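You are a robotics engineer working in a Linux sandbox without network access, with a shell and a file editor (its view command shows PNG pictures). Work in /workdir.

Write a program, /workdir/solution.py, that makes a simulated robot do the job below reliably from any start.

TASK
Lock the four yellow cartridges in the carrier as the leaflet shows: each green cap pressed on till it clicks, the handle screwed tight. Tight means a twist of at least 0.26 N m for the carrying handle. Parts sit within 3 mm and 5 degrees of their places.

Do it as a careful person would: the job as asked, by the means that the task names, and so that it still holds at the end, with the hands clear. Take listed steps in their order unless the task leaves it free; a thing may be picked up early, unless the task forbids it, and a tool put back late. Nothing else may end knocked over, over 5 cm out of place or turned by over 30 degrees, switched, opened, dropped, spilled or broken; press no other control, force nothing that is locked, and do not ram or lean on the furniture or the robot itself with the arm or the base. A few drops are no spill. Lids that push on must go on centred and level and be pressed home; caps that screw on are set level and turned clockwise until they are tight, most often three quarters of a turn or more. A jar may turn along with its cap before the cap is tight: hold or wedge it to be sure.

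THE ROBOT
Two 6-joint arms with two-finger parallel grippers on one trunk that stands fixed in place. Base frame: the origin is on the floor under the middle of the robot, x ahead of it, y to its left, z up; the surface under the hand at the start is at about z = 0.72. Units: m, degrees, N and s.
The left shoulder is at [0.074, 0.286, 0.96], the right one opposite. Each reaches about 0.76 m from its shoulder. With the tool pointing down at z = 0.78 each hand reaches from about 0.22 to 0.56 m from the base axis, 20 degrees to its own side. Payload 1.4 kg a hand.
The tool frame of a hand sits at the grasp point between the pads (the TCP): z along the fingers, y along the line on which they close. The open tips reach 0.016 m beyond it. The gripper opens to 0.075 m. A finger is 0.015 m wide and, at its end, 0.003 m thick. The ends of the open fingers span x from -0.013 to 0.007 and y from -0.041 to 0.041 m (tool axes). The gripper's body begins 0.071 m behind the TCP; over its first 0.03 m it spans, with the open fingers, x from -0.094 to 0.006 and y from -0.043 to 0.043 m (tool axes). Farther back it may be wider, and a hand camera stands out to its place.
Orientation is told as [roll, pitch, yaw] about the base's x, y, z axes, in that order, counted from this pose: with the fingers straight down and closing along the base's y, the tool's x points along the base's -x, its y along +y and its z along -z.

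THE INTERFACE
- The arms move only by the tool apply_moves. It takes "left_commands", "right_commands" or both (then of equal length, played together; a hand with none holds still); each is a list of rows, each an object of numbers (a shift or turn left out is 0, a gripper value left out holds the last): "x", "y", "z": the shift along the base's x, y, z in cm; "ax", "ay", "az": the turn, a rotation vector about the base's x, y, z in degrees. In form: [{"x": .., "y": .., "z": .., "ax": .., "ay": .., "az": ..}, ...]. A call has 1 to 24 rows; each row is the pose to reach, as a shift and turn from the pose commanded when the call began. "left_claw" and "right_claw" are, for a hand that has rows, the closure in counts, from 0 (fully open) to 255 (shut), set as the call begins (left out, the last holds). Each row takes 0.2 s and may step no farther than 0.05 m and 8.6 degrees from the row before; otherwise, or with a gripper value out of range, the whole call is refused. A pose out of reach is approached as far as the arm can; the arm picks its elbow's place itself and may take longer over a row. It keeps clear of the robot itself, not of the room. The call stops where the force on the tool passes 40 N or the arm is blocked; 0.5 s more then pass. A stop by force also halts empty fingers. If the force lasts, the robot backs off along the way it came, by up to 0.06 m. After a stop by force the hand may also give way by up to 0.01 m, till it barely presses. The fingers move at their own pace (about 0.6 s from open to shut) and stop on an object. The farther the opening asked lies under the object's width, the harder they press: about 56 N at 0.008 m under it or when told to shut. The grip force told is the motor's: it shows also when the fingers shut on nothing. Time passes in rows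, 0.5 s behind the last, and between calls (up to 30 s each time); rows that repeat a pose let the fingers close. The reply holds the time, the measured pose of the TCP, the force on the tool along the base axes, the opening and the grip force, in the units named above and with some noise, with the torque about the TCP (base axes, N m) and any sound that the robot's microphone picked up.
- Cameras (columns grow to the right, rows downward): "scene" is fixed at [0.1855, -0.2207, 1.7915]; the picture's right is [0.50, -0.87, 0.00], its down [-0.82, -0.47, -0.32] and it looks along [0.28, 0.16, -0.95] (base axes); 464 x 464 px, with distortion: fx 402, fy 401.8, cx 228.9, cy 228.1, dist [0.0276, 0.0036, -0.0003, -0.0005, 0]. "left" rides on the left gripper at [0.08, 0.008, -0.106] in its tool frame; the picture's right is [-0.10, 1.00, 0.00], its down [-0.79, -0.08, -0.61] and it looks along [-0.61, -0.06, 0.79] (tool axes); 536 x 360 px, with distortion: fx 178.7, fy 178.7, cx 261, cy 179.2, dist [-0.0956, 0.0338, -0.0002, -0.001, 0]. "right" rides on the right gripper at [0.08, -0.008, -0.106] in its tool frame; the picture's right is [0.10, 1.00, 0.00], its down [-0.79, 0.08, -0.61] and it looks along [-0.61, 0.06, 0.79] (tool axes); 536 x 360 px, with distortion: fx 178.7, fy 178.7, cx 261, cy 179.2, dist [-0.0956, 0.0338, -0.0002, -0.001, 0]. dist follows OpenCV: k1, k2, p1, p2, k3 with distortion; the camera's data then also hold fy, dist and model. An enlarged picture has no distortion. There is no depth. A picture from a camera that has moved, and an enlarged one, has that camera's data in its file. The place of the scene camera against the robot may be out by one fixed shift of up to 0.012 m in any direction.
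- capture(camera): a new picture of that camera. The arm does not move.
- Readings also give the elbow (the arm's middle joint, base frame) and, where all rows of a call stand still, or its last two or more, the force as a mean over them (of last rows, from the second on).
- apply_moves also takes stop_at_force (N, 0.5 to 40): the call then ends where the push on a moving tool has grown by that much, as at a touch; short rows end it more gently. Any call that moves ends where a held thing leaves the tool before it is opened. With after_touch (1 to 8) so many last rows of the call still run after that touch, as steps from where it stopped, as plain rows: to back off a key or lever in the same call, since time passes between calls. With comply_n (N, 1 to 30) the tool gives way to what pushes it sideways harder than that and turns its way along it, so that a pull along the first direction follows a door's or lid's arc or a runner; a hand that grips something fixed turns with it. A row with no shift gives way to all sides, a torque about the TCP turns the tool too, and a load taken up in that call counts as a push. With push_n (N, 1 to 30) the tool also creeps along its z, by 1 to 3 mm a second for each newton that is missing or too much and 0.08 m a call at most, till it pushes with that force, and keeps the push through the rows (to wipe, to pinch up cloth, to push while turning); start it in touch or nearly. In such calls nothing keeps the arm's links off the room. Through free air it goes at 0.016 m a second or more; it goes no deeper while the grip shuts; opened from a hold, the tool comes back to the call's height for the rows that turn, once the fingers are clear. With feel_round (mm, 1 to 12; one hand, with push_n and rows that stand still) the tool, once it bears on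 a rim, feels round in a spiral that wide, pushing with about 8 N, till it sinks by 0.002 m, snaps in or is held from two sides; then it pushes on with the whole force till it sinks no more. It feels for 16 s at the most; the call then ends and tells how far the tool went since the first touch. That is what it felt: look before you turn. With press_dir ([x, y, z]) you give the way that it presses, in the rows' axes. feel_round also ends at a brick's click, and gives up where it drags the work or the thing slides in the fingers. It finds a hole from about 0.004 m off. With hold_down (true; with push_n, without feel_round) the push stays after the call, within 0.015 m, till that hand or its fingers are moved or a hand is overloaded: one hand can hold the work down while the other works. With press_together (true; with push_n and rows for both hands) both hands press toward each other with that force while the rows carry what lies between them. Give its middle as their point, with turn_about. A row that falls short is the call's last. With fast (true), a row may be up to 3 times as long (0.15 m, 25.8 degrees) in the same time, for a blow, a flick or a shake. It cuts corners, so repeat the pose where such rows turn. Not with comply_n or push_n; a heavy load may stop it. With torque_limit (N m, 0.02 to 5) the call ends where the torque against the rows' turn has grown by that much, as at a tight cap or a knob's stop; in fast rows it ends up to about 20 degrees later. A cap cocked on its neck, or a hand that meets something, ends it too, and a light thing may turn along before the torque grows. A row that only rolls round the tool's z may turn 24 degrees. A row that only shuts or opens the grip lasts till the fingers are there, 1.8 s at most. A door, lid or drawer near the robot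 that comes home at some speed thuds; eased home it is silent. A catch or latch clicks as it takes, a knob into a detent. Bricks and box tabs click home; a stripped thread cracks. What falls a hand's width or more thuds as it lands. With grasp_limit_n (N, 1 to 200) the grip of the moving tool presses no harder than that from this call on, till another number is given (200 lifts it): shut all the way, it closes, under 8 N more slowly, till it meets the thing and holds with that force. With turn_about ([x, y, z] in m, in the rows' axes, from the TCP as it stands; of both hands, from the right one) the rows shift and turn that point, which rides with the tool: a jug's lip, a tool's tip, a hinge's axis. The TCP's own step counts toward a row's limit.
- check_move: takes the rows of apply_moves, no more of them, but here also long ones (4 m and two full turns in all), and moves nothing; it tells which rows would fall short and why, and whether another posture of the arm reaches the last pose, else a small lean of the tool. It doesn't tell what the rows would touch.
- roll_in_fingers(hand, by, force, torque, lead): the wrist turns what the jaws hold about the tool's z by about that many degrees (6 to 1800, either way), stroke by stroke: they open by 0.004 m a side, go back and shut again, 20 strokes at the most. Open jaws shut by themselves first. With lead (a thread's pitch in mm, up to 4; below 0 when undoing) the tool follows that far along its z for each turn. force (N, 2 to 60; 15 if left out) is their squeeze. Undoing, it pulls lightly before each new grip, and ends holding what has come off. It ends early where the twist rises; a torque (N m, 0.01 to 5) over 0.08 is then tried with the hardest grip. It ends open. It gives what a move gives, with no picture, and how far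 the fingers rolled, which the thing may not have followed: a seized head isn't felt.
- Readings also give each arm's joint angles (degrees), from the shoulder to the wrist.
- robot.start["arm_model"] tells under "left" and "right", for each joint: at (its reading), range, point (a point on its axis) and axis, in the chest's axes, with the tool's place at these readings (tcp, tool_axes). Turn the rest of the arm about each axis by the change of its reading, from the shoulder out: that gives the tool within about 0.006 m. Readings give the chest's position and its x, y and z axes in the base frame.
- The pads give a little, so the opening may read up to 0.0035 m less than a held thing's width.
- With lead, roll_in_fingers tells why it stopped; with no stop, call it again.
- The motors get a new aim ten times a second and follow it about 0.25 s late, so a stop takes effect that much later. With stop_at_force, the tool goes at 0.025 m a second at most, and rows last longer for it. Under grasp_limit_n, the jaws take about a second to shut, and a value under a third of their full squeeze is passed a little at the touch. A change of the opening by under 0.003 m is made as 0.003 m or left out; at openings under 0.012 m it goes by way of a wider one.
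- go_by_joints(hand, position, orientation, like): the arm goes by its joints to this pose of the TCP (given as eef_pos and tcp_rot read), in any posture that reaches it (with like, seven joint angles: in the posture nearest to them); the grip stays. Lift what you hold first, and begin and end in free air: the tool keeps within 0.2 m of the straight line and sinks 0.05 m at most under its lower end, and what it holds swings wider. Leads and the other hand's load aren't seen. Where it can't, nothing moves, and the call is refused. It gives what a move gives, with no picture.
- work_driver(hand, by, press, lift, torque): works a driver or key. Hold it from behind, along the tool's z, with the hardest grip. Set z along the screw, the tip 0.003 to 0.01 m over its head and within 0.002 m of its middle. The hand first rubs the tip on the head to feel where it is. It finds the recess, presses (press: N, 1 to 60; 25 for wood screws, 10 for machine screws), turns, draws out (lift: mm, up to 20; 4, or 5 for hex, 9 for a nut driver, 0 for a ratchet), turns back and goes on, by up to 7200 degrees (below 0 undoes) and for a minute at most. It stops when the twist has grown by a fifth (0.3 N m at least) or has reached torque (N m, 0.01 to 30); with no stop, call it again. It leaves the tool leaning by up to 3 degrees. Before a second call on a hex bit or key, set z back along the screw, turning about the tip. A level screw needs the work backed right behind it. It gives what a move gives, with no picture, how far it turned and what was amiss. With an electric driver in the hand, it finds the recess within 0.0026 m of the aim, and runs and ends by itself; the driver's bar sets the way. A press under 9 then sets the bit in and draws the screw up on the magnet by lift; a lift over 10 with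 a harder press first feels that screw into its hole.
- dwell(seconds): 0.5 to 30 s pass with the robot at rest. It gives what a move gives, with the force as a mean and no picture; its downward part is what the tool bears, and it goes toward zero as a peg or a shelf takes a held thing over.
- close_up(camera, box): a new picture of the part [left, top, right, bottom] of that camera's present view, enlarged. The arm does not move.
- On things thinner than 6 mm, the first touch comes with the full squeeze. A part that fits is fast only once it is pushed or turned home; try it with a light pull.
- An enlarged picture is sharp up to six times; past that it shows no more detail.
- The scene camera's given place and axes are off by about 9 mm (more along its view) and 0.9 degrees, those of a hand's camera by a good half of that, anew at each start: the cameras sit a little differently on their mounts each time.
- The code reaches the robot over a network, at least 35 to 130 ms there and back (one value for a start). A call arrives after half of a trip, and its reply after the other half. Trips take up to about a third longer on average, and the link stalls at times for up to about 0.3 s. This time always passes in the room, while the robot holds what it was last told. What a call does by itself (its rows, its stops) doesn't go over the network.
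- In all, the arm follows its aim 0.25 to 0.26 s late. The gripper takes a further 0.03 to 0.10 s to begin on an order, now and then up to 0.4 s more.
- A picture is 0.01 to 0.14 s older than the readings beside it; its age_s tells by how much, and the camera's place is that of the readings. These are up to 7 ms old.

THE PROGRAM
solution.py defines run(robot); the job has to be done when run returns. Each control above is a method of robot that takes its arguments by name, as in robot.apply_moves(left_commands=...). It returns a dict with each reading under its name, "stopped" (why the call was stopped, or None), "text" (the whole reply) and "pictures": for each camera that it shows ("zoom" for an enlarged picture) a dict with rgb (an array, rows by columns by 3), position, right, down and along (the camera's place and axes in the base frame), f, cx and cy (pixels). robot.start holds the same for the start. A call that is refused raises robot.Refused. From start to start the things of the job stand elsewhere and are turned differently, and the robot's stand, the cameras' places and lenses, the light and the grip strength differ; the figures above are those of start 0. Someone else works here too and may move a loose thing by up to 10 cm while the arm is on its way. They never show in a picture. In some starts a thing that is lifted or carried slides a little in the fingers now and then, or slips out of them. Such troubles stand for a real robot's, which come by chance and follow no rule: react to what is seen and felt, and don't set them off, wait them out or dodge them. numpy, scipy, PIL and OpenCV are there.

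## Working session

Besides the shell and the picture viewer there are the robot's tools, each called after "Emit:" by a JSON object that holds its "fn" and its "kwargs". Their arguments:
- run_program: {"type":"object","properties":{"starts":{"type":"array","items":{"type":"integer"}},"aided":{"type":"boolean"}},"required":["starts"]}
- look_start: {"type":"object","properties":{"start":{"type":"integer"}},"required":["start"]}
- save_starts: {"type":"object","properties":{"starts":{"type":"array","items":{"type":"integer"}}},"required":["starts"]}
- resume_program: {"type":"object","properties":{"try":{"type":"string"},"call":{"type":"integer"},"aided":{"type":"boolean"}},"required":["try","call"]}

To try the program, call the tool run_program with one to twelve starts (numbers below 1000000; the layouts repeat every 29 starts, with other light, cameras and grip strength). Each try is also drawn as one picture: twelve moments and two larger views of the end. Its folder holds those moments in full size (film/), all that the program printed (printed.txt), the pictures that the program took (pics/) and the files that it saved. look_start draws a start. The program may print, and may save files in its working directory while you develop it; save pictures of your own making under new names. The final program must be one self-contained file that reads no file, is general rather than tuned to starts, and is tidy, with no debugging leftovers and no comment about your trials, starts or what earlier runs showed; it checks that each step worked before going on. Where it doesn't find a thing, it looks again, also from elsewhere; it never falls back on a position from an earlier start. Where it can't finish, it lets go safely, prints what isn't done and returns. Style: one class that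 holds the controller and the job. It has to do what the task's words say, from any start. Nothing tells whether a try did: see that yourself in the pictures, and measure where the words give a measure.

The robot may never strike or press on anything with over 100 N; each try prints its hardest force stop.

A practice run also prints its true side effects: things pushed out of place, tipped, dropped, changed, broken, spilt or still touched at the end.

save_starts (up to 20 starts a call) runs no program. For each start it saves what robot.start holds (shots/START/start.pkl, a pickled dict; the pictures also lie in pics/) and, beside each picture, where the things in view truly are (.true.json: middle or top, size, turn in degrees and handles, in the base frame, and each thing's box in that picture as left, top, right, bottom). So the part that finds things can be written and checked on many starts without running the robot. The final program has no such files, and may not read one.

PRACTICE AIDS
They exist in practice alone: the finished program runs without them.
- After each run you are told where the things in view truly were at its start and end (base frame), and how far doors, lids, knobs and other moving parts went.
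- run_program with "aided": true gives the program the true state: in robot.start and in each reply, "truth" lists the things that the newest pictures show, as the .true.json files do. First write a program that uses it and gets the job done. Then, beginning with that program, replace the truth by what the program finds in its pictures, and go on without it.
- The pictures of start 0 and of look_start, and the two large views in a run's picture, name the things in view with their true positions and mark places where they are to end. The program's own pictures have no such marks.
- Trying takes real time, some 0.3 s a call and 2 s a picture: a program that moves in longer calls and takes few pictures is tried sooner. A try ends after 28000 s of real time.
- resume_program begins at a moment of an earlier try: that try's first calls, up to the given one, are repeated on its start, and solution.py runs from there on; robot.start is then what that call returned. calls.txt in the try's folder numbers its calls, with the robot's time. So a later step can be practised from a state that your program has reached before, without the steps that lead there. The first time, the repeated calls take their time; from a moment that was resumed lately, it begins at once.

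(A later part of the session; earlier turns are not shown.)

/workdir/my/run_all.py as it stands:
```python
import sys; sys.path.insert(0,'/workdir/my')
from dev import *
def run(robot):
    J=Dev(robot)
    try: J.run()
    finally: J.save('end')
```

```bash
cd /workdir/my; cp run_all.py ../solution.py; cat src/70_hands*
```

```text
    # ------------------------------------------------------------ looking again

    def matched(self, thing):
        """Share of the outlines of a thing and of what rides on it that matched last; NaN if too little showed."""
        shown = [other for other in self.things if thing in (other, other.on) and other.match is not None]
        total = sum(other.shown for other in shown)
        return sum(other.shown * other.match for other in shown) / total if total > 12 else np.nan

    def reconsider(self, thing, views, trials, pivot=None):
        """Fit a thing and its riders anew in trials, each a start and its doubts. Only a much better fit is kept."""
        before = best = self.snapshot()
        match, small = self.matched(thing), thing.kind in SMALL
        if match < (FAIR_MATCH if small else 0.8):
            wanted, paint = max(match + 0.17, 0.55), self.painted(thing, views[0])[0] + (0.02 if small else -0.01)
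            for thing.pose, turns, shifts in trials:
                self.doubt(thing, turns, shifts, pivot)
                for view in views:
                    self.absorb(view, [other for other in self.things if thing in (other, other.on)])
                if self.matched(thing) > wanted and self.painted(thing, views[0])[0] > paint:
                    best, wanted = self.snapshot(), self.matched(thing) + 0.08
                self.restore(before)
                if wanted > 0.9:
                    break
            self.restore(best)
            self.note("reconsider", thing, match)

    def gone(self, thing, view):
        return self.matched(thing) < 0.25 and self.painted(thing, view)[0] < 0.3

    def review(self, view):
        """Learn from a view. What it doesn't show at its place is sought in it anew, first nearby."""
        self.doubt(self.carrier, (0, 0, 0.2), (0.4, 0.4, 0))
        self.absorb(view, self.things)
        large = [thing for thing in self.things if thing.on is None and thing.kind not in SMALL]
        for thing in [thing for thing in large if self.matched(thing) < 0.4]:
            self.reconsider(thing, [view], [(thing.pose, (0, 0, 8), (15, 15, 0))])
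            if thing is not self.carrier and self.gone(thing, view):
                self.note("gone", thing)
                self.lose(thing)
        self.find_all([view])

    def enlarge(self, arm, things):
        """Learn from an enlarged view of some things. Gives it in a list, which is empty if they show large already."""
        things = [thing for thing in things if thing in self.things]
        if not things:
            return []
        to_camera = inv(self.tool(arm) @ arm.view.mount @ twist(arm.errors[MOUNT]))
        points = np.vstack([apply(to_camera @ self.pose(thing), thing.kind.skin) for thing in things])
        size = np.array(arm.view.image.shape[1::-1])
        pixels = project(arm.view, points).clip(0, size)
        share = max(*(np.ptp(pixels, axis=0) + 24) / size, 0.275 * MM * arm.view.focal[0] / points[:, 2].mean(), 1 / 6)
        if share > 0.8:
            return []
        corner = np.clip((pixels.min(0) + pixels.max(0) - share * size) / 2, 0, (1 - share) * size)
        view, earlier = self.picture(arm, [*corner, *(corner + share * size)]), [thing.match for thing in self.things]
        self.absorb(view, self.things)
        for thing, match in zip(self.things, earlier):
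            thing.match = match if thing.match is None else thing.match
        return [view]

    def ringed(self, view, pose, clear):
        """How clearly (-1 to 1) a cartridge at this pose before the camera shows the rings round its valve."""
        points, light = apply(pose, VALVE), np.log(view.image.sum(2) + 30)
        pixels, fine = project(view, points)[None], MM * view.focal[0] / norm(points[0])
        detail = np.abs(cv2.GaussianBlur(light, (0, 0), 0.3 * fine) - cv2.GaussianBlur(light, (0, 0), 2.5 * fine))
        seen = sample(clear, pixels, cv2.BORDER_CONSTANT)[0] * (cast([(pose, CARTRIDGE)], points)[0] > 0.99)
        return np.mean(seen * (2 * ramp(sample(detail, pixels)[0], 0.03, 0.1) - 1))

    def hollow(self, view, pose, clear):
        """How clearly (-1 to 1) a cap at this pose before the camera shows a dark mouth within a light rim."""
        pixels = project(view, apply(pose, MOUTH))
        colours = sample(view.image, pixels)
        green, light = likeness(colours)[5:, :, GREEN] > 0.5, np.log(colours[..., 1] + 15)
        seen = green.any(0) * sample(clear, pixels, cv2.BORDER_CONSTANT).min(0)
        facing = ramp(pose[:3, 2] @ pose[:3, 3] / norm(pose[:3, 3]), 0.2, 0.4)
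        return facing * np.mean(seen * (2 * ramp((light[5:] * green).max(0) - light[:5].mean(0), 0.15, 0.4) - 1))

    def weigh_ends(self, thing, view):
        """Vote on which way round a cartridge or a cap is, as their outlines hardly tell."""
        clear = self.uncovered(view, [other for other in self.things if other is not thing])
        clear, to_camera = cv2.erode(clear, np.ones((15, 15))), inv(self.camera(view)[0])
        middle, marked = frame(self.middle(thing)), self.hollow if thing.kind is CAP else self.ringed
        flipped = middle @ turn(Z if lies(thing.pose) else X, np.pi) @ inv(middle) @ thing.pose
        thing.votes += marked(view, to_camera @ thing.pose, clear) - marked(view, to_camera @ flipped, clear)
        self.note("ends", thing, view, thing.votes)
        if thing.votes < 0:
            thing.votes = -thing.votes
            self.rest(thing, flipped, 3)

    def examine(self, thing, views):
        """Judge from close views if a loose thing is still there, and if it rests as it seemed to from afar."""
        self.reconsider(thing, views, [(thing.pose, (0, 0, 8), (12, 12, 0))])
        if self.gone(thing, views[0]):
            self.lose(thing)
            return
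        if thing.kind in SMALL and self.matched(thing) < 0.7:
            before = thing.pose
            rivals = [spun_like(thing.kind, pose, before) for pose in self.likeliest(thing, views[0])]
            best = self.best_fit(thing, [before, *rivals], views, 4)
            if best.match > FAIR_MATCH:
                self.restore(best.after)
            thing.votes *= before[:3, 2] @ thing.pose[:3, 2] > 0.7
        if thing.kind is CAP or thing.kind is CARTRIDGE and lies(thing.pose):
            self.weigh_ends(thing, views[-1])

    def look(self, arm, *things):
        """Look with a hand camera, and once more enlarged at the given things."""
        view = self.picture(arm)
        self.review(view)
        views = [view] + self.enlarge(arm, things)
        self.note("look", arm, things, views)
        return views

    # ------------------------------------------------------------ choosing grasps

    def effort(self, arm, tools, thing, width, rise=EYE, push=0):
        """Cost of coming to, pushing at, rising from and leaving each of these tool poses; infinite if impossible."""
        back, opening = thing.kind.approach, opening_for(width)
        stages = np.stack([tools, rise @ tools, tools @ shift(z=-0.4 * back), tools @ shift(z=-back)], -3)
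        joints = self.solve(arm, stages)
        room = self.room(arm, joints).min(-1)
        cost, near = np.full(room.shape, np.inf), room > -(1 + self.daring) * DEG
        if near.any():
            gaps = self.clearance(arm, joints[near].reshape(-1, 6), self.obstacles([thing]), opening, other=PARKED)
            gap = (gaps.reshape(-1, 4) - np.array([0, 2, 2, 5]) * MM).min(1)
            gap = np.minimum(gap, self.trunk_gap(arm, joints[near][:, ::2], opening).min(1))
            strain = ramp(room[near], 20 * DEG, 0) ** 2 + 0.1 * (joints[near][:, 0, 4:] ** 2).sum(1)
            risk = 2 * ramp(gap, 18 * MM, 0) ** 2 + 24 * ramp(gap, 4 * MM, -6 * MM)
            risk += 24 * ramp(room[near], 2 * DEG, -4 * DEG)
            if push:
                risk += 4 * ramp(self.trunk_gap(arm, joints[near][:, 0], width, push), 0, -25 * MM)
            cost[near] = np.where(gap > -(1 + self.daring) * MM, strain + risk, np.inf)
        return cost

    def efforts(self, thing, place):
        """Table over arms, yaws and grasps of what it costs to hold a thing at a place."""
        kind = thing.kind
        tools = place.pose @ YAWS[:, None] @ kind.grasps
        usable = (kind.yaws | (place.period == 1))[:, None] & (tools[..., 2, 2] < 0.2)
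        table = np.full((2,) + usable.shape, np.inf)
        for (row, arm), width in product(zip(table, self.arms), set(kind.widths)):
            some = usable & (kind.widths == width)
            row[some] = self.effort(arm, tools[some], thing, width, place.rise, place.push)
        lever = norm((tools[..., :3, 3] - apply(place.pose, kind.middle))[..., :2], axis=-1)
        return table + (kind.mass * lever / 0.01) ** 2

    def resting(self, kind, pose):
        """A place on the board or table. A part may be put there turned by any multiple of the period."""
        return Record(pose=pose, rise=LIFT, push=0, period=kind.period, seat=None)

    def canted(self, kind, seat, aside=(0, 0)):
        """Move that leans a part in its seat outward, and shifts it outward and sideways."""
        pose = self.carrier.pose @ shift(*seat[:3, 3]) @ turn(Z, np.arctan2(seat[1, 3], seat[0, 3]))
        return pose @ shift(*aside) @ turn(Y, kind.cant) @ inv(pose)

    def seating(self, kind, seat):
        """A place on the carrier."""
        return Record(pose=self.carrier.pose @ seat, rise=shift(z=kind.hover) @ self.canted(kind, seat), push=kind.push,
                      period=kind.period if kind is YOKE else 1, seat=seat)

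    def stops(self, thing):
        """Free places on the board where a thing can be put down to be grasped anew."""
        kind = thing.kind
        blocks = [box for box in self.obstacles([thing]) if box.at[2, 3] + box.half[2] > BOARD_TOP + 5 * MM]
        cells = TABLE_CELLS[::5, ::5]
        points = np.dstack([cells, np.full(cells.shape[:2], BOARD_TOP + 0.02)])
        gaps = np.min([block_distance(box, apply(inv(box.at), points)) for box in blocks], 0).astype(np.float32)
        spots = cells[(self.inside_board(cells) > 0.02) & (cells[..., 0] > 0.25)]
        stretch = np.abs(norm(np.abs(spots) - [0.06, 0.3], axis=1) - 0.36)
        stops, rests, now = [], kind.rests, frame([0, 0, 0], self.pose(thing)[:3, :3])
        if kind is HANDLE and all(abs(lean(now) - lean(rest)) > 10 * DEG for rest in rests):  # propped up at the rim
            rests = rests + [shift(*-apply(now, kind.middle)[0, :2], -apply(now, kind.skin)[:, 2].min()) @ now]
        for rest in rests:
            for pose in turnings(kind, rest, 3):
                skin = apply(pose, kind.skin)[:, :2]
                gap = sample(gaps, ((spots[:, None] + skin - cells[0, 0]) / (5 * CELL))[..., ::-1]).min(1)
                inside = self.inside_board(spots[:, None] + 0.6 * skin).min(1)
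                merit = np.minimum(gap, 0.1) + np.minimum(inside, 0.05) - 0.3 * stretch
                merit[np.minimum(gap, inside) < 0.015] = -np.inf
                for side in (1, -1) * (3 if stands(rest) else 2):
                    best = (merit - (side * spots[:, 1] < 0)).argmax()
                    if merit[best] > -np.inf:
                        stops.append(self.resting(kind, shift(*spots[best], BOARD_TOP) @ pose))
                        merit[norm(spots - spots[best], axis=1) < 0.1] = -np.inf
        return stops

    def plan(self, thing, goals, stops=(), direct=True):
        """The first leg of the cheapest way to bring a thing to one of the goals, perhaps by way of stops."""
        kind, places = thing.kind, [*goals, *stops]
        costs = np.where(kind.yaws[:, None], kind.costs, np.inf)
        tables = np.array([self.efforts(thing, place) for place in places])
        puts = np.array([np.min([np.roll(table, step, 1) for step in range(0, len(YAWS), place.period)], 0)
                         for table, place in zip(tables, places)])
        left = np.r_[np.zeros(len(goals)), np.full(len(stops), np.inf)][:, None, None, None]
        for _ in range(3 if stops else 0):
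            onward = tables[len(goals):] + costs + (puts + left).min(0)
            left[len(goals):] = 3 + onward.min((1, 2, 3), keepdims=True)
        left[:len(goals)] = 0 if direct else np.inf
        takes = self.efforts(thing, self.resting(kind, self.pose(thing))) + costs
        for arm, tool in self.failed:
            unlike = norm((self.pose(thing) @ YAWS[:, None] @ kind.grasps - tool) * [1, 1, 1, 10], axis=(2, 3))
            takes[self.arms.index(arm)] += 1.5 * ramp(unlike, 1.2, 0)
        total = takes + puts + left
        place, arm, yaw, grasp = np.unravel_index(total.argmin(), total.shape)
        return Record(thing=thing, goal=places[place], arm=self.arms[arm], grasp=YAWS[yaw] @ kind.grasps[grasp],
                      width=kind.widths[grasp], cost=total.min())

    # ------------------------------------------------------------ taking and putting

    def sees(self, thing):
        return (thing.match or 0) > FAIR_MATCH

    def approach(self, arm, thing, grasp, width):
        """Bring the open fingers round a thing, looking at it on the way."""
        kind = thing.kind
        self.park(self.other(arm))
        if abs(arm.opening - opening_for(width)) > 3 * MM:
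            self.fingers(arm, opening_for(width))
        if not self.reach(arm, self.pose(thing) @ grasp @ shift(z=-kind.approach)):
            raise RuntimeError(f"no free way to the {kind.name}")
        planned = self.pose(thing) @ grasp
        often = sum(norm((tool - planned)[:3, 3]) < 0.08 for _, tool in self.failed) > 2
        for back in (0.4 * kind.approach, 0):
            if thing.on is None:
                self.doubt(thing, (0, 0, 2), (3, 3, 0))
            views = self.look(arm, thing)
            if thing.on is None and thing in self.things:
                self.examine(thing, views)
                if back and not often and not self.sees(thing):
                    self.lose(thing)
            if thing in self.lost or not alike(planned, self.pose(thing) @ grasp):
                raise RuntimeError(f"the {kind.name} isn't where it was")
            goal = self.pose(thing) @ grasp @ shift(z=-back)
            way = self.solve(arm, between(self.tool(arm), goal, np.arange(1, 5) / 4))
            self.note("way", self.clearance(arm, way, self.obstacles([thing])).min(), untwist(inv(planned) @ self.pose(thing) @ grasp))
            if self.clearance(arm, way, self.obstacles([thing])).min() < -(4 + self.daring) * MM:
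                raise RuntimeError(f"no room to grasp the {kind.name}")
            self.glide(arm, goal, 0.012)
            self.settle(arm, goal, goal[:3, 2], 1.2 * MM)
        self.note("at grasp", arm, thing, goal)
        if norm((self.tool(arm) - goal)[:3, 3]) > 6 * MM:
            self.draw_back(arm, thing, arm.opening)
            raise RuntimeError(f"the hand doesn't get round the {kind.name}")

    def grip(self, arm, thing, grasp, width):
        """Close the fingers on a thing."""
        self.approach(arm, thing, grasp, width)
        off = untwist(inv(self.tool(arm)) @ self.pose(thing) @ grasp) * [0, 1, 0, 1, 0, 1]
        self.fingers(arm, 0)
        if abs(arm.opening + 1.5 * MM - width) > 4 * MM:
            self.draw_back(arm, thing, opening_for(width))
            self.lose(thing)
            raise RuntimeError(f"the fingers missed the {thing.kind.name}")
        arm.held, arm.width, arm.origin = thing, width, self.resting(thing.kind, self.pose(thing))
        self.believe(thing, arm, twist(off) @ inv(grasp), (0.5, 0.7, 0.5), (0.7, 0.4, 0.7), np.zeros(3))

    def take(self, plan):
        """Grasp a thing and lift it."""
        arm = plan.arm
        self.note("plan", plan)
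        self.failed.append((arm, self.pose(plan.thing) @ plan.grasp))  # until the thing is up
        self.grip(arm, plan.thing, plan.grasp, plan.width)
        self.hold_up(arm)
        self.glide(arm, shift(z=0.04) @ self.tool(arm), 0.01)
        self.failed.pop()
        self.inspect(arm)
        if norm((inv(plan.thing.pose) - plan.grasp)[:3, 3]) > 12 * MM:
            self.set_aside(arm, arm.origin)
            raise RuntimeError(f"the {plan.thing.kind.name} slid in the fingers")

    def inspect(self, arm):
        """See how the held thing sits in the fingers. If its outline fits badly, it may have slid or swung."""
        thing, turns, shifts = arm.held, np.array([0.1, 2, 0.1]), np.array([2, 0.1, 2])
        self.doubt(thing, 0.15 * turns, 0.15 * shifts, np.zeros(3))
        views = self.look(arm, thing)
        down = -self.tool(arm)[2, :3] * [1, 0, 1] * thing.kind.middle[2]
        trials = [(thing.pose, scale * turns, scale * shifts) for scale in (1.5, 5, 12)]
        trials += [(frame(share * down) @ thing.pose, 1.5 * turns, 2 * shifts) for share in (0.15, 0.3, 0.45, 0.6)]
        self.reconsider(thing, views, trials, np.zeros(3))

    def carry(self, arm, goal):
        """Bring the held thing over a goal; gives the turn about the thing's axis that suits the arm there."""
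        thing = arm.held
        self.park(self.other(arm))
        turns = turn(Z, np.arange(0, 360, 5 if goal.period == 1 else 10 * goal.period) * DEG)
        for _ in range(3):
            tools = self.over(arm, goal.pose @ turns)
            costs = self.effort(arm, tools, thing, arm.width, goal.rise, goal.push)
            for i in np.argsort(costs)[:3]:
                if np.isfinite(costs[i]) and self.reach(arm, goal.rise @ tools[i]):
                    break
            else:
                return None
            self.inspect(arm)
            if alike(tools[i], self.over(arm, goal.pose @ turns[i])):
                return turns[i]
        return None

    def over(self, arm, seat, height=0):
        """Pose of the tool that holds its thing at a height over a seat."""
        return shift(z=height) @ seat @ inv(arm.held.pose)

    def height(self, arm, seat):
        return (self.pose(arm.held) - seat)[2, 3]

    def lean_on(self, arm, force):
        """From the next move on, set the held thing's weight down and press it down with a force."""
        self.bear(arm, -force, arm.held.pose[:3, 3])

    def hold_up(self, arm):
        self.bear(arm, 9.81 * arm.held.kind.mass, apply(arm.held.pose, arm.held.kind.middle)[0])

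    def descend(self, arm, seat, depth=-3 * MM):
        """Lower the held thing to a height over a seat, with a light push where it lags. False if it catches."""
        while (before := self.height(arm, seat)) > depth:
            self.hold_up(arm)
            self.glide(arm, self.over(arm, seat, max(before - 7 * MM, -3 * MM)), 0.003, touching=True)
            self.note("sink", arm, seat)
            if self.height(arm, seat) > max(before - 2 * MM, depth):
                self.lean_on(arm, 2.5)
                self.glide(arm, self.over(arm, seat, self.height(arm, seat)), 0.003, touching=True)
                self.note("sunk", arm, seat)
                if self.height(arm, seat) > max(before - 2.5 * MM, depth):
                    return False
        return True

    def lift_off(self, arm, seat):
        """Lift the held thing clear of a seat. False if it sticks there."""
        kind = arm.held.kind
        self.hold_up(arm)
        tool = shift(z=kind.hover - self.height(arm, seat)) @ self.tool(arm)
        for more in (0, 12 * MM):
            self.glide(arm, shift(z=more) @ tool, 0.005, touching=True)
            if self.height(arm, seat) > kind.entry + 3 * MM:
                self.rebase(arm)
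                break
        return self.height(arm, seat) > kind.entry

    def press(self, arm, seat, force, pull=np.zeros(2)):
        """Press the held thing into a seat with a force that swells and fades, perhaps pulling it aside."""
        tool, commands = self.over(arm, seat), []
        self.lean_on(arm, 0)
        while force > 5 and self.trunk_gap(arm, self.solve(arm, shift(*pull) @ tool), arm.opening, force) < -5 * MM:
            force -= 1
        for share in np.interp(np.arange(1, 18), [0, 7, 10, 17], [0, 1, 1, 0]):
            self.lean_on(arm, share * force)
            commands.append(self.commands(arm, self.solve(arm, shift(*share * pull) @ tool)))
        stopped = self.play(arm, commands, touching=True) or ""
        if "blocked" in stopped:
            self.lean_on(arm, 0.1 * force)  # the robot now aims at the reading of the bent arm, which still presses
            self.rebase(arm)
        elif "body" in stopped:
            self.play(arm, commands[-1:], touching=True, step=0.015)
        self.note("press", arm, seat)

    def confirm(self, arm, seat, count):
        """Make sure that the held thing has found its way in: a cap must click, a cartridge set upright sink on."""
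        if arm.held.kind is CAP:
            self.settle(arm, self.over(arm, seat, MM), tries=7)
            self.note("sunk", arm, seat)
            self.press(arm, seat, min(23 + 3 * count, 36))
            return self.clicked
        if arm.held.kind is CARTRIDGE:
            self.hold_up(arm)
            self.glide(arm, self.over(arm, seat, self.height(arm, seat) - 3 * MM), 0.004, touching=True)
            self.note("sink", arm, seat)
            return self.descend(arm, seat, 17 * MM)
        return True

    def enter(self, arm, spots):
        """Lower the held thing at one spot after the other until it enters, unless it catches far too high."""
        kind = arm.held.kind
        self.glide(arm, self.over(arm, spots[0], kind.entry + 6 * MM), 0.004)
        if self.height(arm, spots[0]) < kind.entry + 16 * MM:
            self.settle(arm, self.over(arm, spots[0], kind.entry + 4 * MM))
            for spot in spots:
                if self.descend(arm, spot, kind.entered):
                    return True
                if self.height(arm, spot) > kind.entry + 5 * MM:
                    break
        return False

    def sink(self, arm, seat):
        """Lower the held thing onto a seat again and again, each time where the way in is likeliest, until it is in."""
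        kind, too_high, unfelt, drift = arm.held.kind, 0, np.ones(len(SPOTS)), np.zeros(2)
        self.look(self.other(arm), arm.held)  # from the side it shows what the hand's own camera judges least well
        for count in range(kind.pecks * kind.rounds):
            prior = np.exp(-(SPOTS ** 2).sum(1) / 2 / ((2 + count / 16) * kind.play) ** 2)
            aside, pose = SPOTS[(prior * unfelt).argmax()], self.carrier.pose @ seat
            spot = shift(*aside - drift) @ pose
            spots = [self.canted(kind, seat, nudge) @ spot for nudge in NUDGES] if kind.cant else [spot]
            if self.enter(arm, spots) and self.confirm(arm, spot, count):
                return
            *miss, height = (self.pose(arm.held) - spots[-1])[:3, 3]
            touched = aside - drift + miss
            self.note("peck", aside, touched, height)
            unfelt *= 1 - 0.9 * np.exp(-((SPOTS - touched) ** 2).sum(1) / 2 / kind.play ** 2)
            drift += 0.4 * (miss - drift)
            if not self.lift_off(arm, pose) and self.height(arm, pose) < kind.entered:
                return
            if height > kind.entry + 5 * MM or (count + 1) % kind.pecks == 0:
                self.doubt(self.carrier, (0, 0, 1), (2, 2, 0))
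                self.inspect(arm)
                self.look(self.other(arm), arm.held)
                unfelt **= 0.7
                too_high += height > kind.entry + 5 * MM
                if too_high > 2:
                    break
        raise RuntimeError(f"the {kind.name} doesn't go into its seat")

    def draw_back(self, arm, thing, opening):
        tool = self.tool(arm)
        self.fingers(arm, opening)
        self.glide(arm, tool @ shift(z=-thing.kind.approach), 0.012)

    def let_go(self, arm):
        """Take the load off the hand, open it, draw back and look at the thing."""
        thing, arm.held = arm.held, None
        self.bear(arm, 0)
        self.glide(arm, self.tool(arm), 0.008, touching=True)
        self.draw_back(arm, thing, arm.width + 0.014)
        return self.look(arm, thing)

    def put_down(self, arm, stop):
        """Set the held thing down on the board. False if the arm can't bring it there."""
        thing, spin = arm.held, self.carry(arm, stop)
        if spin is None:
            return False
        self.glide(arm, self.over(arm, stop.pose @ spin, 7 * MM), 0.006)
        self.descend(arm, stop.pose @ spin)
        self.rest(thing, stop.pose @ spin, 3)
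        thing.told = True
        views = self.let_go(arm)
        if thing in self.things:
            self.examine(thing, views)
        if not self.sees(thing):
            self.lose(thing)
        return True
```

```bash
cd /workdir/my; cat src/10_head* src/20_parts*
```

```text
"""Lock four gas cartridges in their carrier: cartridges, yoke plate, stem caps, carrying handle.

The hand cameras match the outlines of the parts. One Kalman filter takes these matches and
keeps both the poses of the parts and the errors of the arms, so that all moves are planned in
true poses. Lengths are in metres and angles in radians; tables of dimensions are in millimetres.
"""
import re
from functools import lru_cache
from itertools import chain, islice, product
from types import SimpleNamespace as Record

import cv2
import numpy as np
from numpy.linalg import inv, norm
from scipy.spatial import ConvexHull
from scipy.spatial.distance import cdist
from scipy.spatial.transform import Rotation

MM = 1e-3
DEG = np.pi / 180
X, Y, Z = range(3)
EYE = np.eye(4)
UP = np.array([0.0, 0.0, 1.0])


# ---------------------------------------------------------------- poses

def frame(place, axes=np.eye(3)):
    """Pose matrix; this and the other pose helpers also take stacks."""
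    place = np.asarray(place, float)
    pose = np.zeros(np.broadcast_shapes(place.shape[:-1], axes.shape[:-2]) + (4, 4))
    pose[..., :3, :3], pose[..., :3, 3], pose[..., 3, 3] = axes, place, 1
    return pose


def shift(x=0.0, y=0.0, z=0.0):
    return frame(np.stack(np.broadcast_arrays(x, y, z), -1))


def turn(axis, angle):
    pose = np.zeros(np.shape(angle) + (4, 4)) + EYE
    a, b = (axis + 1) % 3, (axis + 2) % 3
    pose[..., a, a] = pose[..., b, b] = np.cos(angle)
    pose[..., b, a], pose[..., a, b] = np.sin(angle), -np.sin(angle)
    return pose


def twist(step):
    """Pose for a step given as rotation vector and shift."""
    return frame(step[..., 3:], Rotation.from_rotvec(step[..., :3]).as_matrix())


def untwist(pose):
    return np.concatenate([Rotation.from_matrix(pose[..., :3, :3]).as_rotvec(), pose[..., :3, 3]], -1)


def adjoint(pose):
    """Matrix that rewrites a small step of this frame as a step of its parent frame."""
    axes = pose[:3, :3]
    return np.block([[axes, 0 * axes], [np.cross(pose[:3, 3], axes.T).T, axes]])


def apply(pose, points):
    return points @ np.swapaxes(pose[..., :3, :3], -1, -2) + pose[..., None, :3, 3]


def between(start, end, shares):
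    """Poses on the straight way from start to end."""
    return start @ twist(np.multiply.outer(shares, untwist(inv(start) @ end)))


def alike(pose, other):
    """True if two poses of a tool are so near that a plan for one holds for the other."""
    step = untwist(inv(pose) @ other)
    return norm(step[:3]) < 12 * DEG and norm(step[3:]) < 12 * MM


def lean(pose):
    """Angle between the z axis of a pose and the vertical."""
    return np.arccos(np.clip(pose[..., 2, 2], -1, 1))


def lies(pose):
    return abs(pose[2, 2]) < 0.7


def stands(pose):
    return lean(pose) % np.pi < DEG


def heading(pose):
    return np.arctan2(pose[..., 1, 0], pose[..., 0, 0])


def pointing(yaw, tilt):
    """Tool axes with the fingers tilted from straight down toward the heading yaw."""
    return turn(Z, yaw) @ turn(Y, np.pi - tilt)


def bearing(tool):
    """The heading toward which the fingers are tilted."""
    return np.arctan2(-tool[0, 1], tool[1, 1])


def ramp(value, low, high):
    return np.clip((value - low) / (high - low), 0, 1)


# ---------------------------------------------------------------- the arms

SIDES = {"left": 1, "right": -1}
JOINTS = [((0, 0, 0), Z), ((0.02, 0, 0), Y), ((0, 0, 0.264), Y),
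          ((0.245, 0, 0.06), Y), ((0.074, 0, 0), Z), ((0, 0, 0), X)]
FLANGE = shift(0.1663, 0, -0.044) @ turn(Y, 90 * DEG)
JOINT_LOW = np.array([-110, -70, -54, -84, -82, -113]) * DEG
JOINT_HIGH = np.array([110, 112, 80, 84, 82, 113]) * DEG
JOINT_RESERVE = 3.5 * DEG  # the joints can go this far beyond the ranges above
JOINT_LEVERS = np.array([0.45, 0.45, 0.4, 0.25, 0.2, 0.12])
LINK_MASSES = [(1, (0, 0, 0.13), 1.47), (2, (0.12, 0, 0.054), 0.98), (3, (0.05, 0, 0), 0.47),
               (4, (0, 0, 0), 0.4), (6, (-0.044, 0, -0.09), 0.6)]
JOINT_STIFFNESS = np.array([80, 80, 80, 10, 10, 10])
MOST_LAG = 2 * DEG  # what friction can hold a joint back by; more means that the hand is touching something
BARRED = r"row (\d+): the arm would meet[^;]*; short by ([\d.]+) m"  # how a reply tells that a call ended early
FULL_OPENING = 75 * MM
PARKED = np.array([0, -20, 10, 75, 0, 0]) * DEG
OUTLOOKS = np.array([[-35, 15, -5, 70, 30, 30], [-55, 0, 20, 60, 40, 105], [-5, 20, -15, 75, 15, 90],
                     [-35, 20, -10, 60, -45, 10], [-25, 35, -30, 75, -40, -100]]) * DEG  # for the left arm

# What is unknown about an arm: joint offsets, joint softness (per N m), the seats of the
# shoulder and of the camera, and a small wander of the tool that fades as the arm moves.
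OFFSETS, SOFTNESS, SHOULDER, MOUNT, WANDER = (slice(i, i + 6) for i in range(0, 30, 6))
ERROR_MEAN = np.r_[np.zeros(6), np.array([0, 0.04, 0.07, 0.25, 0.7, 0.7]) * DEG, np.zeros(18)]
ERROR_SPREAD = np.r_[np.array([0.3, 1, 1, 2.5, 2.5, 2.5, 0.01, 0.03, 0.04, 0.2, 0.4, 0.4]) * DEG,
                     np.repeat([0.3 * DEG, 7 * MM, 0.45 * DEG, 4 * MM, 0.15 * DEG, 0.6 * MM], 3)]


def link_poses(joints):
    """Poses of the six links and the tool in the shoulder's frame."""
    pose, poses = EYE, []
    for i, (offset, axis) in enumerate(JOINTS):
        pose = pose @ frame(offset) @ turn(axis, joints[..., i])
        poses.append(pose)
    return np.stack(poses + [pose @ FLANGE], -3)


def joints_for(tool):
    """Joint angles that put the tool at a pose in the shoulder's frame; a straight elbow if too far."""
    wrist = tool @ inv(FLANGE)
    swing = np.arctan2(wrist[..., 1, 3], wrist[..., 0, 3])
    wrist = turn(Z, -swing) @ wrist
    pitch = np.arctan2(-wrist[..., 2, 0], wrist[..., 0, 0])
    out = wrist[..., 0, 3] - 0.02 - 0.074 * np.cos(pitch)
    up = wrist[..., 2, 3] + 0.074 * np.sin(pitch)
    upper, fore, span = 0.264, np.hypot(0.245, 0.06), np.hypot(out, up)
    rise = np.arctan2(out, up) - np.arccos(np.clip((upper ** 2 + span ** 2 - fore ** 2) / (2 * upper * span), -1, 1))
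    dip = np.arctan2(upper * np.cos(rise) - up, out - upper * np.sin(rise)) + np.arctan2(0.06, 0.245)
    return np.stack([swing, rise, dip - rise, pitch - dip, np.arcsin(np.clip(wrist[..., 1, 0], -1, 1)),
                     np.arctan2(-wrist[..., 1, 2], wrist[..., 1, 1])], -1)


def joint_room(joints):
    """Angle by which the joints keep within their ranges."""
    return np.minimum(joints - JOINT_LOW, JOINT_HIGH - joints).min(-1)


def weight_torques(joints, masses):
    """Torques on the joints from masses, each given as link, place on the link and mass."""
    links = link_poses(joints)
    axes = np.stack([links[..., i, :3, axis] for i, (_, axis) in enumerate(JOINTS)], -2)
    torques = 0
    for link, place, mass in masses:
        lever = apply(links[..., link, :, :], np.array([place])) - links[..., :6, :3, 3]
        moment = lever[..., 0] * axes[..., 1] - lever[..., 1] * axes[..., 0]
        torques = torques + 9.81 * mass * moment * (np.arange(6) <= link)
    return torques


@lru_cache(maxsize=64)
def arm_lumps(side, opening):
    """The convex lumps of an arm, from the shoulder out: each a link and balls (x, y, z, radius) that cover it."""
    finger = []
    for z in (14.5, 10, 5, 0, -6, -13, -21, -30, -40, -52):
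        radius = np.interp(z, [-55, -15, 16], [11, 3, 1.5])
        back = np.interp(z - radius, [-60, -40, 16], [-94, -50, -6])
        across = np.linspace(back + radius, 6 - radius, 2 if z > 2 else 3 if z > -25 else 4)
        finger += [(x, opening / MM / 2 + radius, z, radius) for x in across]
    lumps = [(1, [(0, 0, z, 45) for z in (135, 178, 221, 264)]),
             (2, [(x, 0, 60, 38) for x in (20, 75, 130, 185, 245)]),
             (3, [(35, 0, 30, 38), (74, 0, 60, 36), (74, 0, 15, 36)]),
             (6, [(89, 8 * side, -118, 21)] + [(x, 4 * side, -120, 9) for x in (0, 20, 40, 60)]),
             (6, [(-44, 0, z, 31) for z in (-100, -130, -160)]),
             (6, [(x, y, -75, 13) for x in (-84, -64, -44, -24, -4) for y in (-30, -10, 10, 30)]),
             (6, finger), (6, np.multiply(finger, [1, -1, 1, 1]))]
    return [(link, np.array(balls, float) * MM) for link, balls in lumps]


def wrap(balls, pose=EYE):
    """Convex hull of balls: its corners and its planes."""
    ways = np.array(list(product((-1, 1), repeat=3))) * 0.75
    hull = ConvexHull(apply(pose, (balls[:, None, :3] + (balls[:, None, 3:] + MM) * ways).reshape(-1, 3)))
    return hull.points[hull.vertices], hull.equations


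# ---------------------------------------------------------------- the parts

OTHER, BLUE, GREEN, YELLOW, BLACK, STEEL = range(6)
TABLE_TOP, BOARD_TOP = 0.72, 0.735
RIM = 0.025  # so near the board's edge, a thing may rest on the board, on the table or on both
BOARD_MIDDLE, BOARD_HALF = np.array([-0.02, 0]), np.array([0.165, 0.44])  # seen from the carrier
POCKETS = np.array([[40, -40], [40, 40], [-40, -40], [-40, 40]]) * MM


def lathe(profile, paint, at=EYE, smooth=()):
    """Solid of revolution from (radius, height) corners; the smooth corners show no edge."""
    profile = np.array(profile, float) * MM
    return Record(profile=profile, paint=np.broadcast_to(paint, len(profile) - 1), at=at, smooth=smooth)


def plate(half, corner, thickness, hole=0):
    """Square plate with round corners and perhaps a hole over each pocket."""
    return Record(profile=None, half=half * MM, corner=corner * MM, top=thickness * MM, hole=hole * MM, at=EYE)


def block(half_x, half_y, low, high, corner=0, at=EYE):
    """Obstacle: a box whose upright edges are rounded."""
    return Record(half=np.array([half_x, half_y, (high - low) / 2]) * MM, corner=corner * MM,
                  at=at @ shift(z=(low + high) / 2 * MM))


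def drum(radius, low, high, at=EYE):
    return block(radius, radius, low, high, radius, at)


def block_distance(box, points):
    """Signed distance from a block of points given in its own frame."""
    over = np.abs(points) - box.half
    x, y, z = over[..., 0] + box.corner, over[..., 1] + box.corner, over[..., 2]
    side = np.hypot(np.maximum(x, 0), np.maximum(y, 0)) + np.minimum(np.maximum(x, y), 0) - box.corner
    return np.hypot(np.maximum(side, 0), np.maximum(z, 0)) + np.minimum(np.maximum(side, z), 0)


def block_skin(box):
    """Points spread over the surface of a block."""
    grid = np.array(list(product(*(np.linspace(-1, 1, max(2, int(2 * half / 0.02) + 2)) for half in box.half))))
    points = grid[np.abs(grid).max(1) == 1] * box.half
    core = np.clip(points[:, :2], box.corner - box.half[:2], box.half[:2] - box.corner)
    out = points[:, :2] - core
    points[:, :2] = core + out * np.minimum(1, box.corner / (norm(out, axis=1, keepdims=True) + 1e-9))
    return apply(box.at, points)


def part(name, colour, middle, mass, solids, blocks, rests):
    """A kind of part; rests are its stable poses over a point of a flat top, the usual one first."""
    return Record(name=name, colour=colour, middle=np.array([0, 0, middle * MM]), mass=mass, solids=solids,
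                  blocks=blocks, rests=rests, skin=np.vstack([block_skin(box) for box in blocks]))


def lying(height, tilt, middle):
    """Pose of a tilted part whose axis, at the middle given, passes at a height over the top."""
    return shift(z=height * MM) @ turn(X, tilt * DEG) @ shift(z=-middle * MM)


BAR = shift(z=40.5 * MM) @ turn(Y, 90 * DEG)
CARRIER = part(
    "carrier", BLUE, 20, 0.5,
    [plate(82.3, 30, 7.4), lathe([(9, 7.4), (9, 180), (3.8, 180), (3.8, 216), (0, 216)], STEEL)]
    + [lathe([(38.6, 7.4), (38.6, 28.8), (35.5, 28.8), (33.9, 26.3), (33.9, 7.4)], BLUE, shift(*at), smooth=(2,))
       for at in POCKETS],
    [block(81, 81, 0, 30, 35), drum(9, 0, 180), drum(4.5, 180, 216)], [EYE])
CARTRIDGE = part(
    "cartridge", YELLOW, 81, 0.39,
    [lathe([(0, 0), (33, 0), (33, 3), (32.55, 3), (32.55, 158.6), (33.2, 158.6), (33.2, 163), (29, 165), (24, 173),
            (16, 178), (19.5, 180), (16.5, 182), (5.5, 182), (5.5, 184), (2, 184), (2, 191), (0, 191)],
           [STEEL] * 3 + [YELLOW] + [STEEL] * 12)],
    [drum(33, 0, 166), drum(21, 166, 182), drum(4, 182, 191)], [EYE, lying(33, 90, 85)])
# Points on the rings round the valve.
VALVE = np.vstack([(turn(Z, np.arange(24) * 15 * DEG)[:, :3, 0] * radius + height * UP) * MM
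                   for radius, height in ((22, 174.5), (19, 181), (15, 182), (11, 182), (7, 182), (3, 184))])
YOKE = part(
    "yoke plate", BLUE, 6, 0.12,
    [plate(75, 14, 4, 24.4), lathe([(14.9, 4), (14.9, 26), (4.5, 26), (4.5, 0)], BLUE)],
    [block(75, 75, 0, 4, 13), drum(15, 4, 26)], [shift(z=10 * MM)])
CAP = part(
    "cap", GREEN, 8.4, 0.005,
    [lathe([(0, 0), (12.5, 0), (12.5, 1), (11.1, 16.75), (0, 16.75)], GREEN, smooth=(2,))],
    [drum(12.4, 0, 17)], [EYE, lying(17, 180, 0), lying(11.8, 95, 8)])
# Rings of points on the open end of a cap: five within its mouth, the others on its rim.
MOUTH = turn(Z, np.arange(24) * 15 * DEG)[:, :3, 0] * np.r_[3:8, 9:13:0.5][:, None, None] * MM
HANDLE = part(
    "handle", BLACK, 25, 0.04,
    [lathe([(0, 0), (15.75, 0), (15.75, 14.4), (10.85, 14.4), (10.85, 36), (0, 36)], BLACK),
     lathe([(0, -28.85), (7.2, -28.85), (8.8, -27.2), (8.8, 27.2), (7.2, 28.85), (0, 28.85)], BLACK, BAR)],
    [drum(16, 0, 14), drum(11, 14, 40), drum(8.5, -29, 29, BAR)], [lying(12.6, 103, 25), EYE])
PROPS = [lying(20, tilt, 25) for tilt in (78, 128)]  # the handle may lie half on the table and half on the board
YAWS = turn(Z, np.arange(36) * 10 * DEG)


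def turnings(kind, rest, step=1):
    """The poses that look different as a resting part is turned on the spot."""
    return YAWS[:kind.period if stands(rest) else None:step] @ rest


def spun_like(kind, pose, model):
    """Of the poses in which a part looks the same as in this one, the one that is turned most like a model."""
    spun = pose @ YAWS[::kind.period]
    return spun[(spun * model)[:, :3, :3].sum((1, 2)).argmax()]


def grasp_at(height, tilt, slide):
    """Pose of a tool that closes along a part's x axis, at a height, with that spot a slide beyond the TCP."""
    return shift(z=height * MM) @ turn(Z, 90 * DEG) @ pointing(0, tilt * DEG) @ shift(z=-slide * MM)


def opening_for(width):
    return min(width + 22 * MM, FULL_OPENING)


def holds(kind, approach, period, choices):
    """Give a part those grasps that keep the hand off it, each a width, a height, a tilt, a slide and a cost.

    The hand comes in from the approach distance. The part looks alike after every period of YAWS.
    """
    kind.approach, kind.period = approach * MM, period
    kind.yaws = np.arange(len(YAWS)) % (period if kind is HANDLE else 1) == 0
    kept = []
    for width, *place, cost in choices:
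        grasp, opening = grasp_at(*place), opening_for(width * MM)
        balls = np.vstack([balls for _, balls in arm_lumps(1, opening)[3:]])
        on_finger = balls[:, 2] > -0.06
        balls[:, 1] -= on_finger * np.sign(balls[:, 1]) * (opening - width * MM) / 2
        gaps = np.min([block_distance(box, apply(inv(box.at) @ grasp, balls[:, :3])) for box in kind.blocks], 0)
        if (gaps - balls[:, 3] > np.where(on_finger, -1, 7) * MM).all():
            kept.append((grasp, width * MM, cost))
    kind.grasps, kind.widths, kind.costs = map(np.array, zip(*kept))


CARRIER.period = 9
holds(CARTRIDGE, 85, 1, [(65, height, tilt, 0, abs(height - 142) / 60 + min(abs(tilt - 25) / 70, 1) ** 2)
                         for height in (148, 138, 120, 100, 85, 65, 45, 30) for tilt in range(-150, 151, 10)
                         if height > 110 and -50 <= tilt <= 100 or 70 < height < 110 or height < 70 and tilt > 110])
holds(YOKE, 55, 9, [(30, 17, tilt, slide, (tilt / 60) ** 2 + slide / 20)
                    for slide in (5, 8) for tilt in range(-20, 51, 5)])
holds(CAP, 55, 1, [(23, 13, tilt, 11, (tilt / 40) ** 2) for tilt in range(-70, 71, 5)]
      + [(23, 9, tilt, 12, 2) for tilt in range(-175, 181, 5) if abs(tilt) > 35]
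      + [(23, 3, tilt, 12, 3) for tilt in np.arange(-142.5, -129, 1.5)])
holds(HANDLE, 60, 18, [(width, height, tilt, slide, (tilt / 90) ** 2 + slide / 10)
                       for width, height, slide in ((58, 40.5, 7), (58, 40.5, 12), (58, 40.5, 14), (32, 7, 10))
                       for tilt in range(-170, 171, 10)])


def seats(kind, places, height, hover, entry, entered, play, pecks, rounds, push=0, cant=0):
    """Give a part its seats on the carrier, and the heights over them: to hover, of first touch and once it is in.

    It goes in within some play, and is tried in rounds of pecks, with a look between them. It may need a push (N).
    With a cant (degrees) it is put in leaning outward, so that its rim finds the hole.
    """
    kind.seats = [shift(*place, height * MM) for place in places]
    kind.hover, kind.entry, kind.entered, kind.play = np.array([hover, entry, entered, play]) * MM
    kind.pecks, kind.rounds, kind.push, kind.cant = pecks, rounds, push, cant * DEG


seats(CARTRIDGE, POCKETS, 7.4, 40, 26, 18.5, 1.2, 1, 5, push=20, cant=5)
seats(YOKE, [(0, 0)], 180, 48, 37, 28, 0.8, 12, 5)
seats(CAP, POCKETS, 189, 24, 11, 6, 0.8, 2, 4, push=30)
seats(HANDLE, [(0, 0)], 211, 17, 5, 2.5, 0.8, 10, 6)
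SPOTS = np.array(list(product(np.linspace(-6, 6, 49), repeat=2))) * MM  # where the way into a seat may truly be
NUDGES = np.array([[-1.5, 0], [2, 0], [-4, 0], [0, 2.5], [0, -2.5]]) * MM  # outward and sideways, for a canted part
ASIDES = np.vstack([[0, 0], 0.05 * turn(Z, np.array([180, 60, 300, 120, 240, 0]) * DEG)[:, :2, 0],
                    0.09 * turn(Z, np.array([150, 210, 90, 270, 30, 330]) * DEG)[:, :2, 0]])  # for a moved carrier
LIFT = shift(z=0.03)

# Room to keep out of, in the frame of the board, which is found anew from the carrier.
SURROUNDINGS = [block(1000, 1000, -100, -15), block(*BOARD_HALF / MM, -15, 0),  # table and board
                block(8, 87, 0, 12, at=shift(-0.019, -0.335)), block(8, 87, 0, 12, at=shift(0.119, -0.335)),  # rails
                block(600, 50, 0, 2000, at=shift(y=-0.545)),  # wall
                block(100, 270, -20, 290, at=shift(0.185, -0.22) @ turn(Y, 20 * DEG) @ shift(0.1))]  # leaflet, amply
PLATFORM = np.zeros((0, 3)), np.array([[1, 0, 0, -0.165], [0, 0, 1, -0.86], [0, 0, -1, 0.83]])  # the robot's, as a hull

LEAFLET = (CARTRIDGE, YOKE, CAP, HANDLE)  # the order of the steps
SMALL = (CAP, HANDLE)  # their outlines tell little unless they are seen from close by
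FAIR_MATCH = 0.45  # a thing counts as seen if this share of its outline is found
MOST_SETBACKS = 14
THREAD_PITCH, THREAD_LENGTH = 1.25 * MM, 5 * MM
SNUG_TORQUE, TIGHT_TORQUE = 0.35, 0.6  # N m; well over the 0.26 asked for, as the joints' friction blurs them
```

Emit:
{"fn": "run_program", "kwargs": {"starts": [25,20], "aided": true}}

```text
start 25: the program crashed; ended at 845 s after 502 calls; force stops 0; side effects: none; picture: runs/049_start25/film.png
truly, at the start (base frame, m): yellow gas cartridge middle [0.448, 0.212, 0.83], turned 158.0 degrees; yellow gas cartridge middle [0.486, 0.439, 0.83], turned 101.0 degrees; yellow gas cartridge middle [0.269, 0.179, 0.83], turned 118.0 degrees; yellow gas cartridge middle [0.305, 0.307, 0.83], turned 128.0 degrees; yoke plate middle [0.435, -0.315, 0.76], turned -90.0 degrees; carrying handle middle [0.564, 0.022, 0.739], turned 90.0 degrees; green stem cap middle [0.532, -0.093, 0.744], turned 171.0 degrees; green stem cap middle [0.235, -0.06, 0.744], turned 117.0 degrees; green stem cap middle [0.24, -0.263, 0.744], turned -81.0 degrees; green stem cap middle [0.485, -0.149, 0.744], turned 75.0 degrees; carrier base middle [0.405, 0.02, 0.843], turned -90.0 degrees; cartridge board middle [0.385, 0.02, 0.733], turned -90.0 degrees
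truly, at the end (base frame, m): yellow gas cartridge middle [0.445, 0.059, 0.839], turned 59.0 degrees; yellow gas cartridge middle [0.366, 0.059, 0.838], turned 56.0 degrees; yellow gas cartridge middle [0.445, -0.02, 0.838], turned 148.0 degrees; yellow gas cartridge middle [0.366, -0.02, 0.838], turned 138.0 degrees; yoke plate middle [0.404, 0.02, 0.928], turned -90.0 degrees; carrying handle middle [0.564, 0.022, 0.739], turned 90.0 degrees; green stem cap middle [0.445, -0.02, 0.933], turned 164.0 degrees; green stem cap middle [0.366, 0.059, 0.933], turned 153.0 degrees; green stem cap middle [0.445, 0.059, 0.933], turned -26.0 degrees; green stem cap middle [0.366, -0.02, 0.933], turned 96.0 degrees; carrier base middle [0.405, 0.02, 0.843], turned -90.0 degrees; cartridge board middle [0.385, 0.02, 0.733], turned -90.0 degrees; carrier leaflet middle [0.743, -0.184, 0.853], turned -101.0 degrees
Setback: no handle can be seen and grasped
Setback: no handle can be seen and grasped
Setback: no handle can be seen and grasped
Setback: no handle can be seen and grasped
Setback: no handle can be seen and grasped
Setback: no handle can be seen and grasped
Setback: no handle can be seen and grasped
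Setback: no handle can be seen and grasped
Setback: no handle can be seen and grasped
Traceback (most recent call last):
  File "/workdir/my/job.py", line 2100, in attempt
    step()
    ~~~~^^
  File "/workdir/my/job.py", line 2074, in work
    self.fit(kind, seats)
    ~~~~~~~~^^^^^^^^^^^^^
  File "/workdir/my/job.py", line 1926, in fit
    arm, seat, spin = self.fetch(kind, seats)
                      ~~~~~~~~~~^^^^^^^^^^^^^
  File "/workdir/my/job.py", line 1906, in fetch
    plan = self.choose(kind, [self.seating(kind, seat) for seat in seats])
  File "/workdir/my/job.py", line 1899, in choose
    raise RuntimeError(f"no {kind.name} can be seen and grasped")
RuntimeError: no handle can be seen and grasped

During handling of the above exception, another exception occurred:

Traceback (most recent call last):
  File "solution.py", line 5, in run
    try: J.run()
         ~~~~~^^
  File "/workdir/my/job.py", line 2118, in run
    if not (self.attempt(self.work) or any(self.attempt(self.recover, self.work) for _ in range(MOST_SETBACKS))):
                                       ~~~^^^^^^^^^^^^^^^^^^^^^^^^^^^^^^^^^^^^^^^^^^^^^^^^^^^^^^^^^^^^^^^^^^^^^
  File "/workdir/my/job.py", line 2118, in <genexpr>
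    if not (self.attempt(self.work) or any(self.attempt(self.recover, self.work) for _ in range(MOST_SETBACKS))):
                                           ~~~~~~~~~~~~^^^^^^^^^^^^^^^^^^^^^^^^^
  File "/workdir/my/job.py", line 2103, in attempt
    self.note("setback")
    ~~~~~~~~~^^^^^^^^^^^
  File "/workdir/my/dev.py", line 85, in note
    if s.nset>s.most: raise SystemError('too many setbacks')
                      ^^^^^^^^^^^^^^^^^^^^^^^^^^^^^^^^^^^^^^
SystemError: too many setbacks

start 20: the program ran to its end; ended at 918 s after 634 calls; force stops 0; side effects: none; picture: runs/049_start20/film.png
truly, at the start (base frame, m): yellow gas cartridge middle [0.373, 0.176, 0.83], turned -172.0 degrees; yellow gas cartridge middle [0.395, 0.439, 0.83], turned 176.0 degrees; yellow gas cartridge middle [0.409, 0.261, 0.768], turned 74.0 degrees; yellow gas cartridge middle [0.273, 0.32, 0.769], turned 129.0 degrees; yoke plate middle [0.384, -0.315, 0.76], turned -90.0 degrees; carrying handle middle [0.484, 0.05, 0.748], turned -9.0 degrees; green stem cap middle [0.187, -0.018, 0.744], turned 112.0 degrees; green stem cap middle [0.367, -0.141, 0.744], turned 38.0 degrees; green stem cap middle [0.215, 0.115, 0.744], turned 59.0 degrees; green stem cap middle [0.283, -0.124, 0.744], turned 155.0 degrees; carrier base middle [0.355, 0.02, 0.843], turned -90.0 degrees; cartridge board middle [0.335, 0.02, 0.733], turned -90.0 degrees
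truly, at the end (base frame, m): yellow gas cartridge middle [0.395, -0.02, 0.838], turned 163.0 degrees; yellow gas cartridge middle [0.396, 0.059, 0.838], turned 59.0 degrees; yellow gas cartridge middle [0.316, 0.06, 0.838], turned -50.0 degrees; yellow gas cartridge middle [0.315, -0.02, 0.838], turned 124.0 degrees; yoke plate middle [0.356, 0.02, 0.928], turned 0.0 degrees; carrying handle middle [0.355, 0.02, 0.965], turned 61.0 degrees; green stem cap middle [0.395, -0.02, 0.933], turned -12.0 degrees; green stem cap middle [0.315, -0.02, 0.933], turned 59.0 degrees; green stem cap middle [0.396, 0.059, 0.933], turned 102.0 degrees; green stem cap middle [0.316, 0.06, 0.933], turned -177.0 degrees; carrier base middle [0.355, 0.02, 0.843], turned -90.0 degrees; carrier leaflet middle [0.641, -0.249, 0.853], turned -91.0 degrees
Setback: the cap isn't where it was
Done: all parts fitted, handle tight.
```

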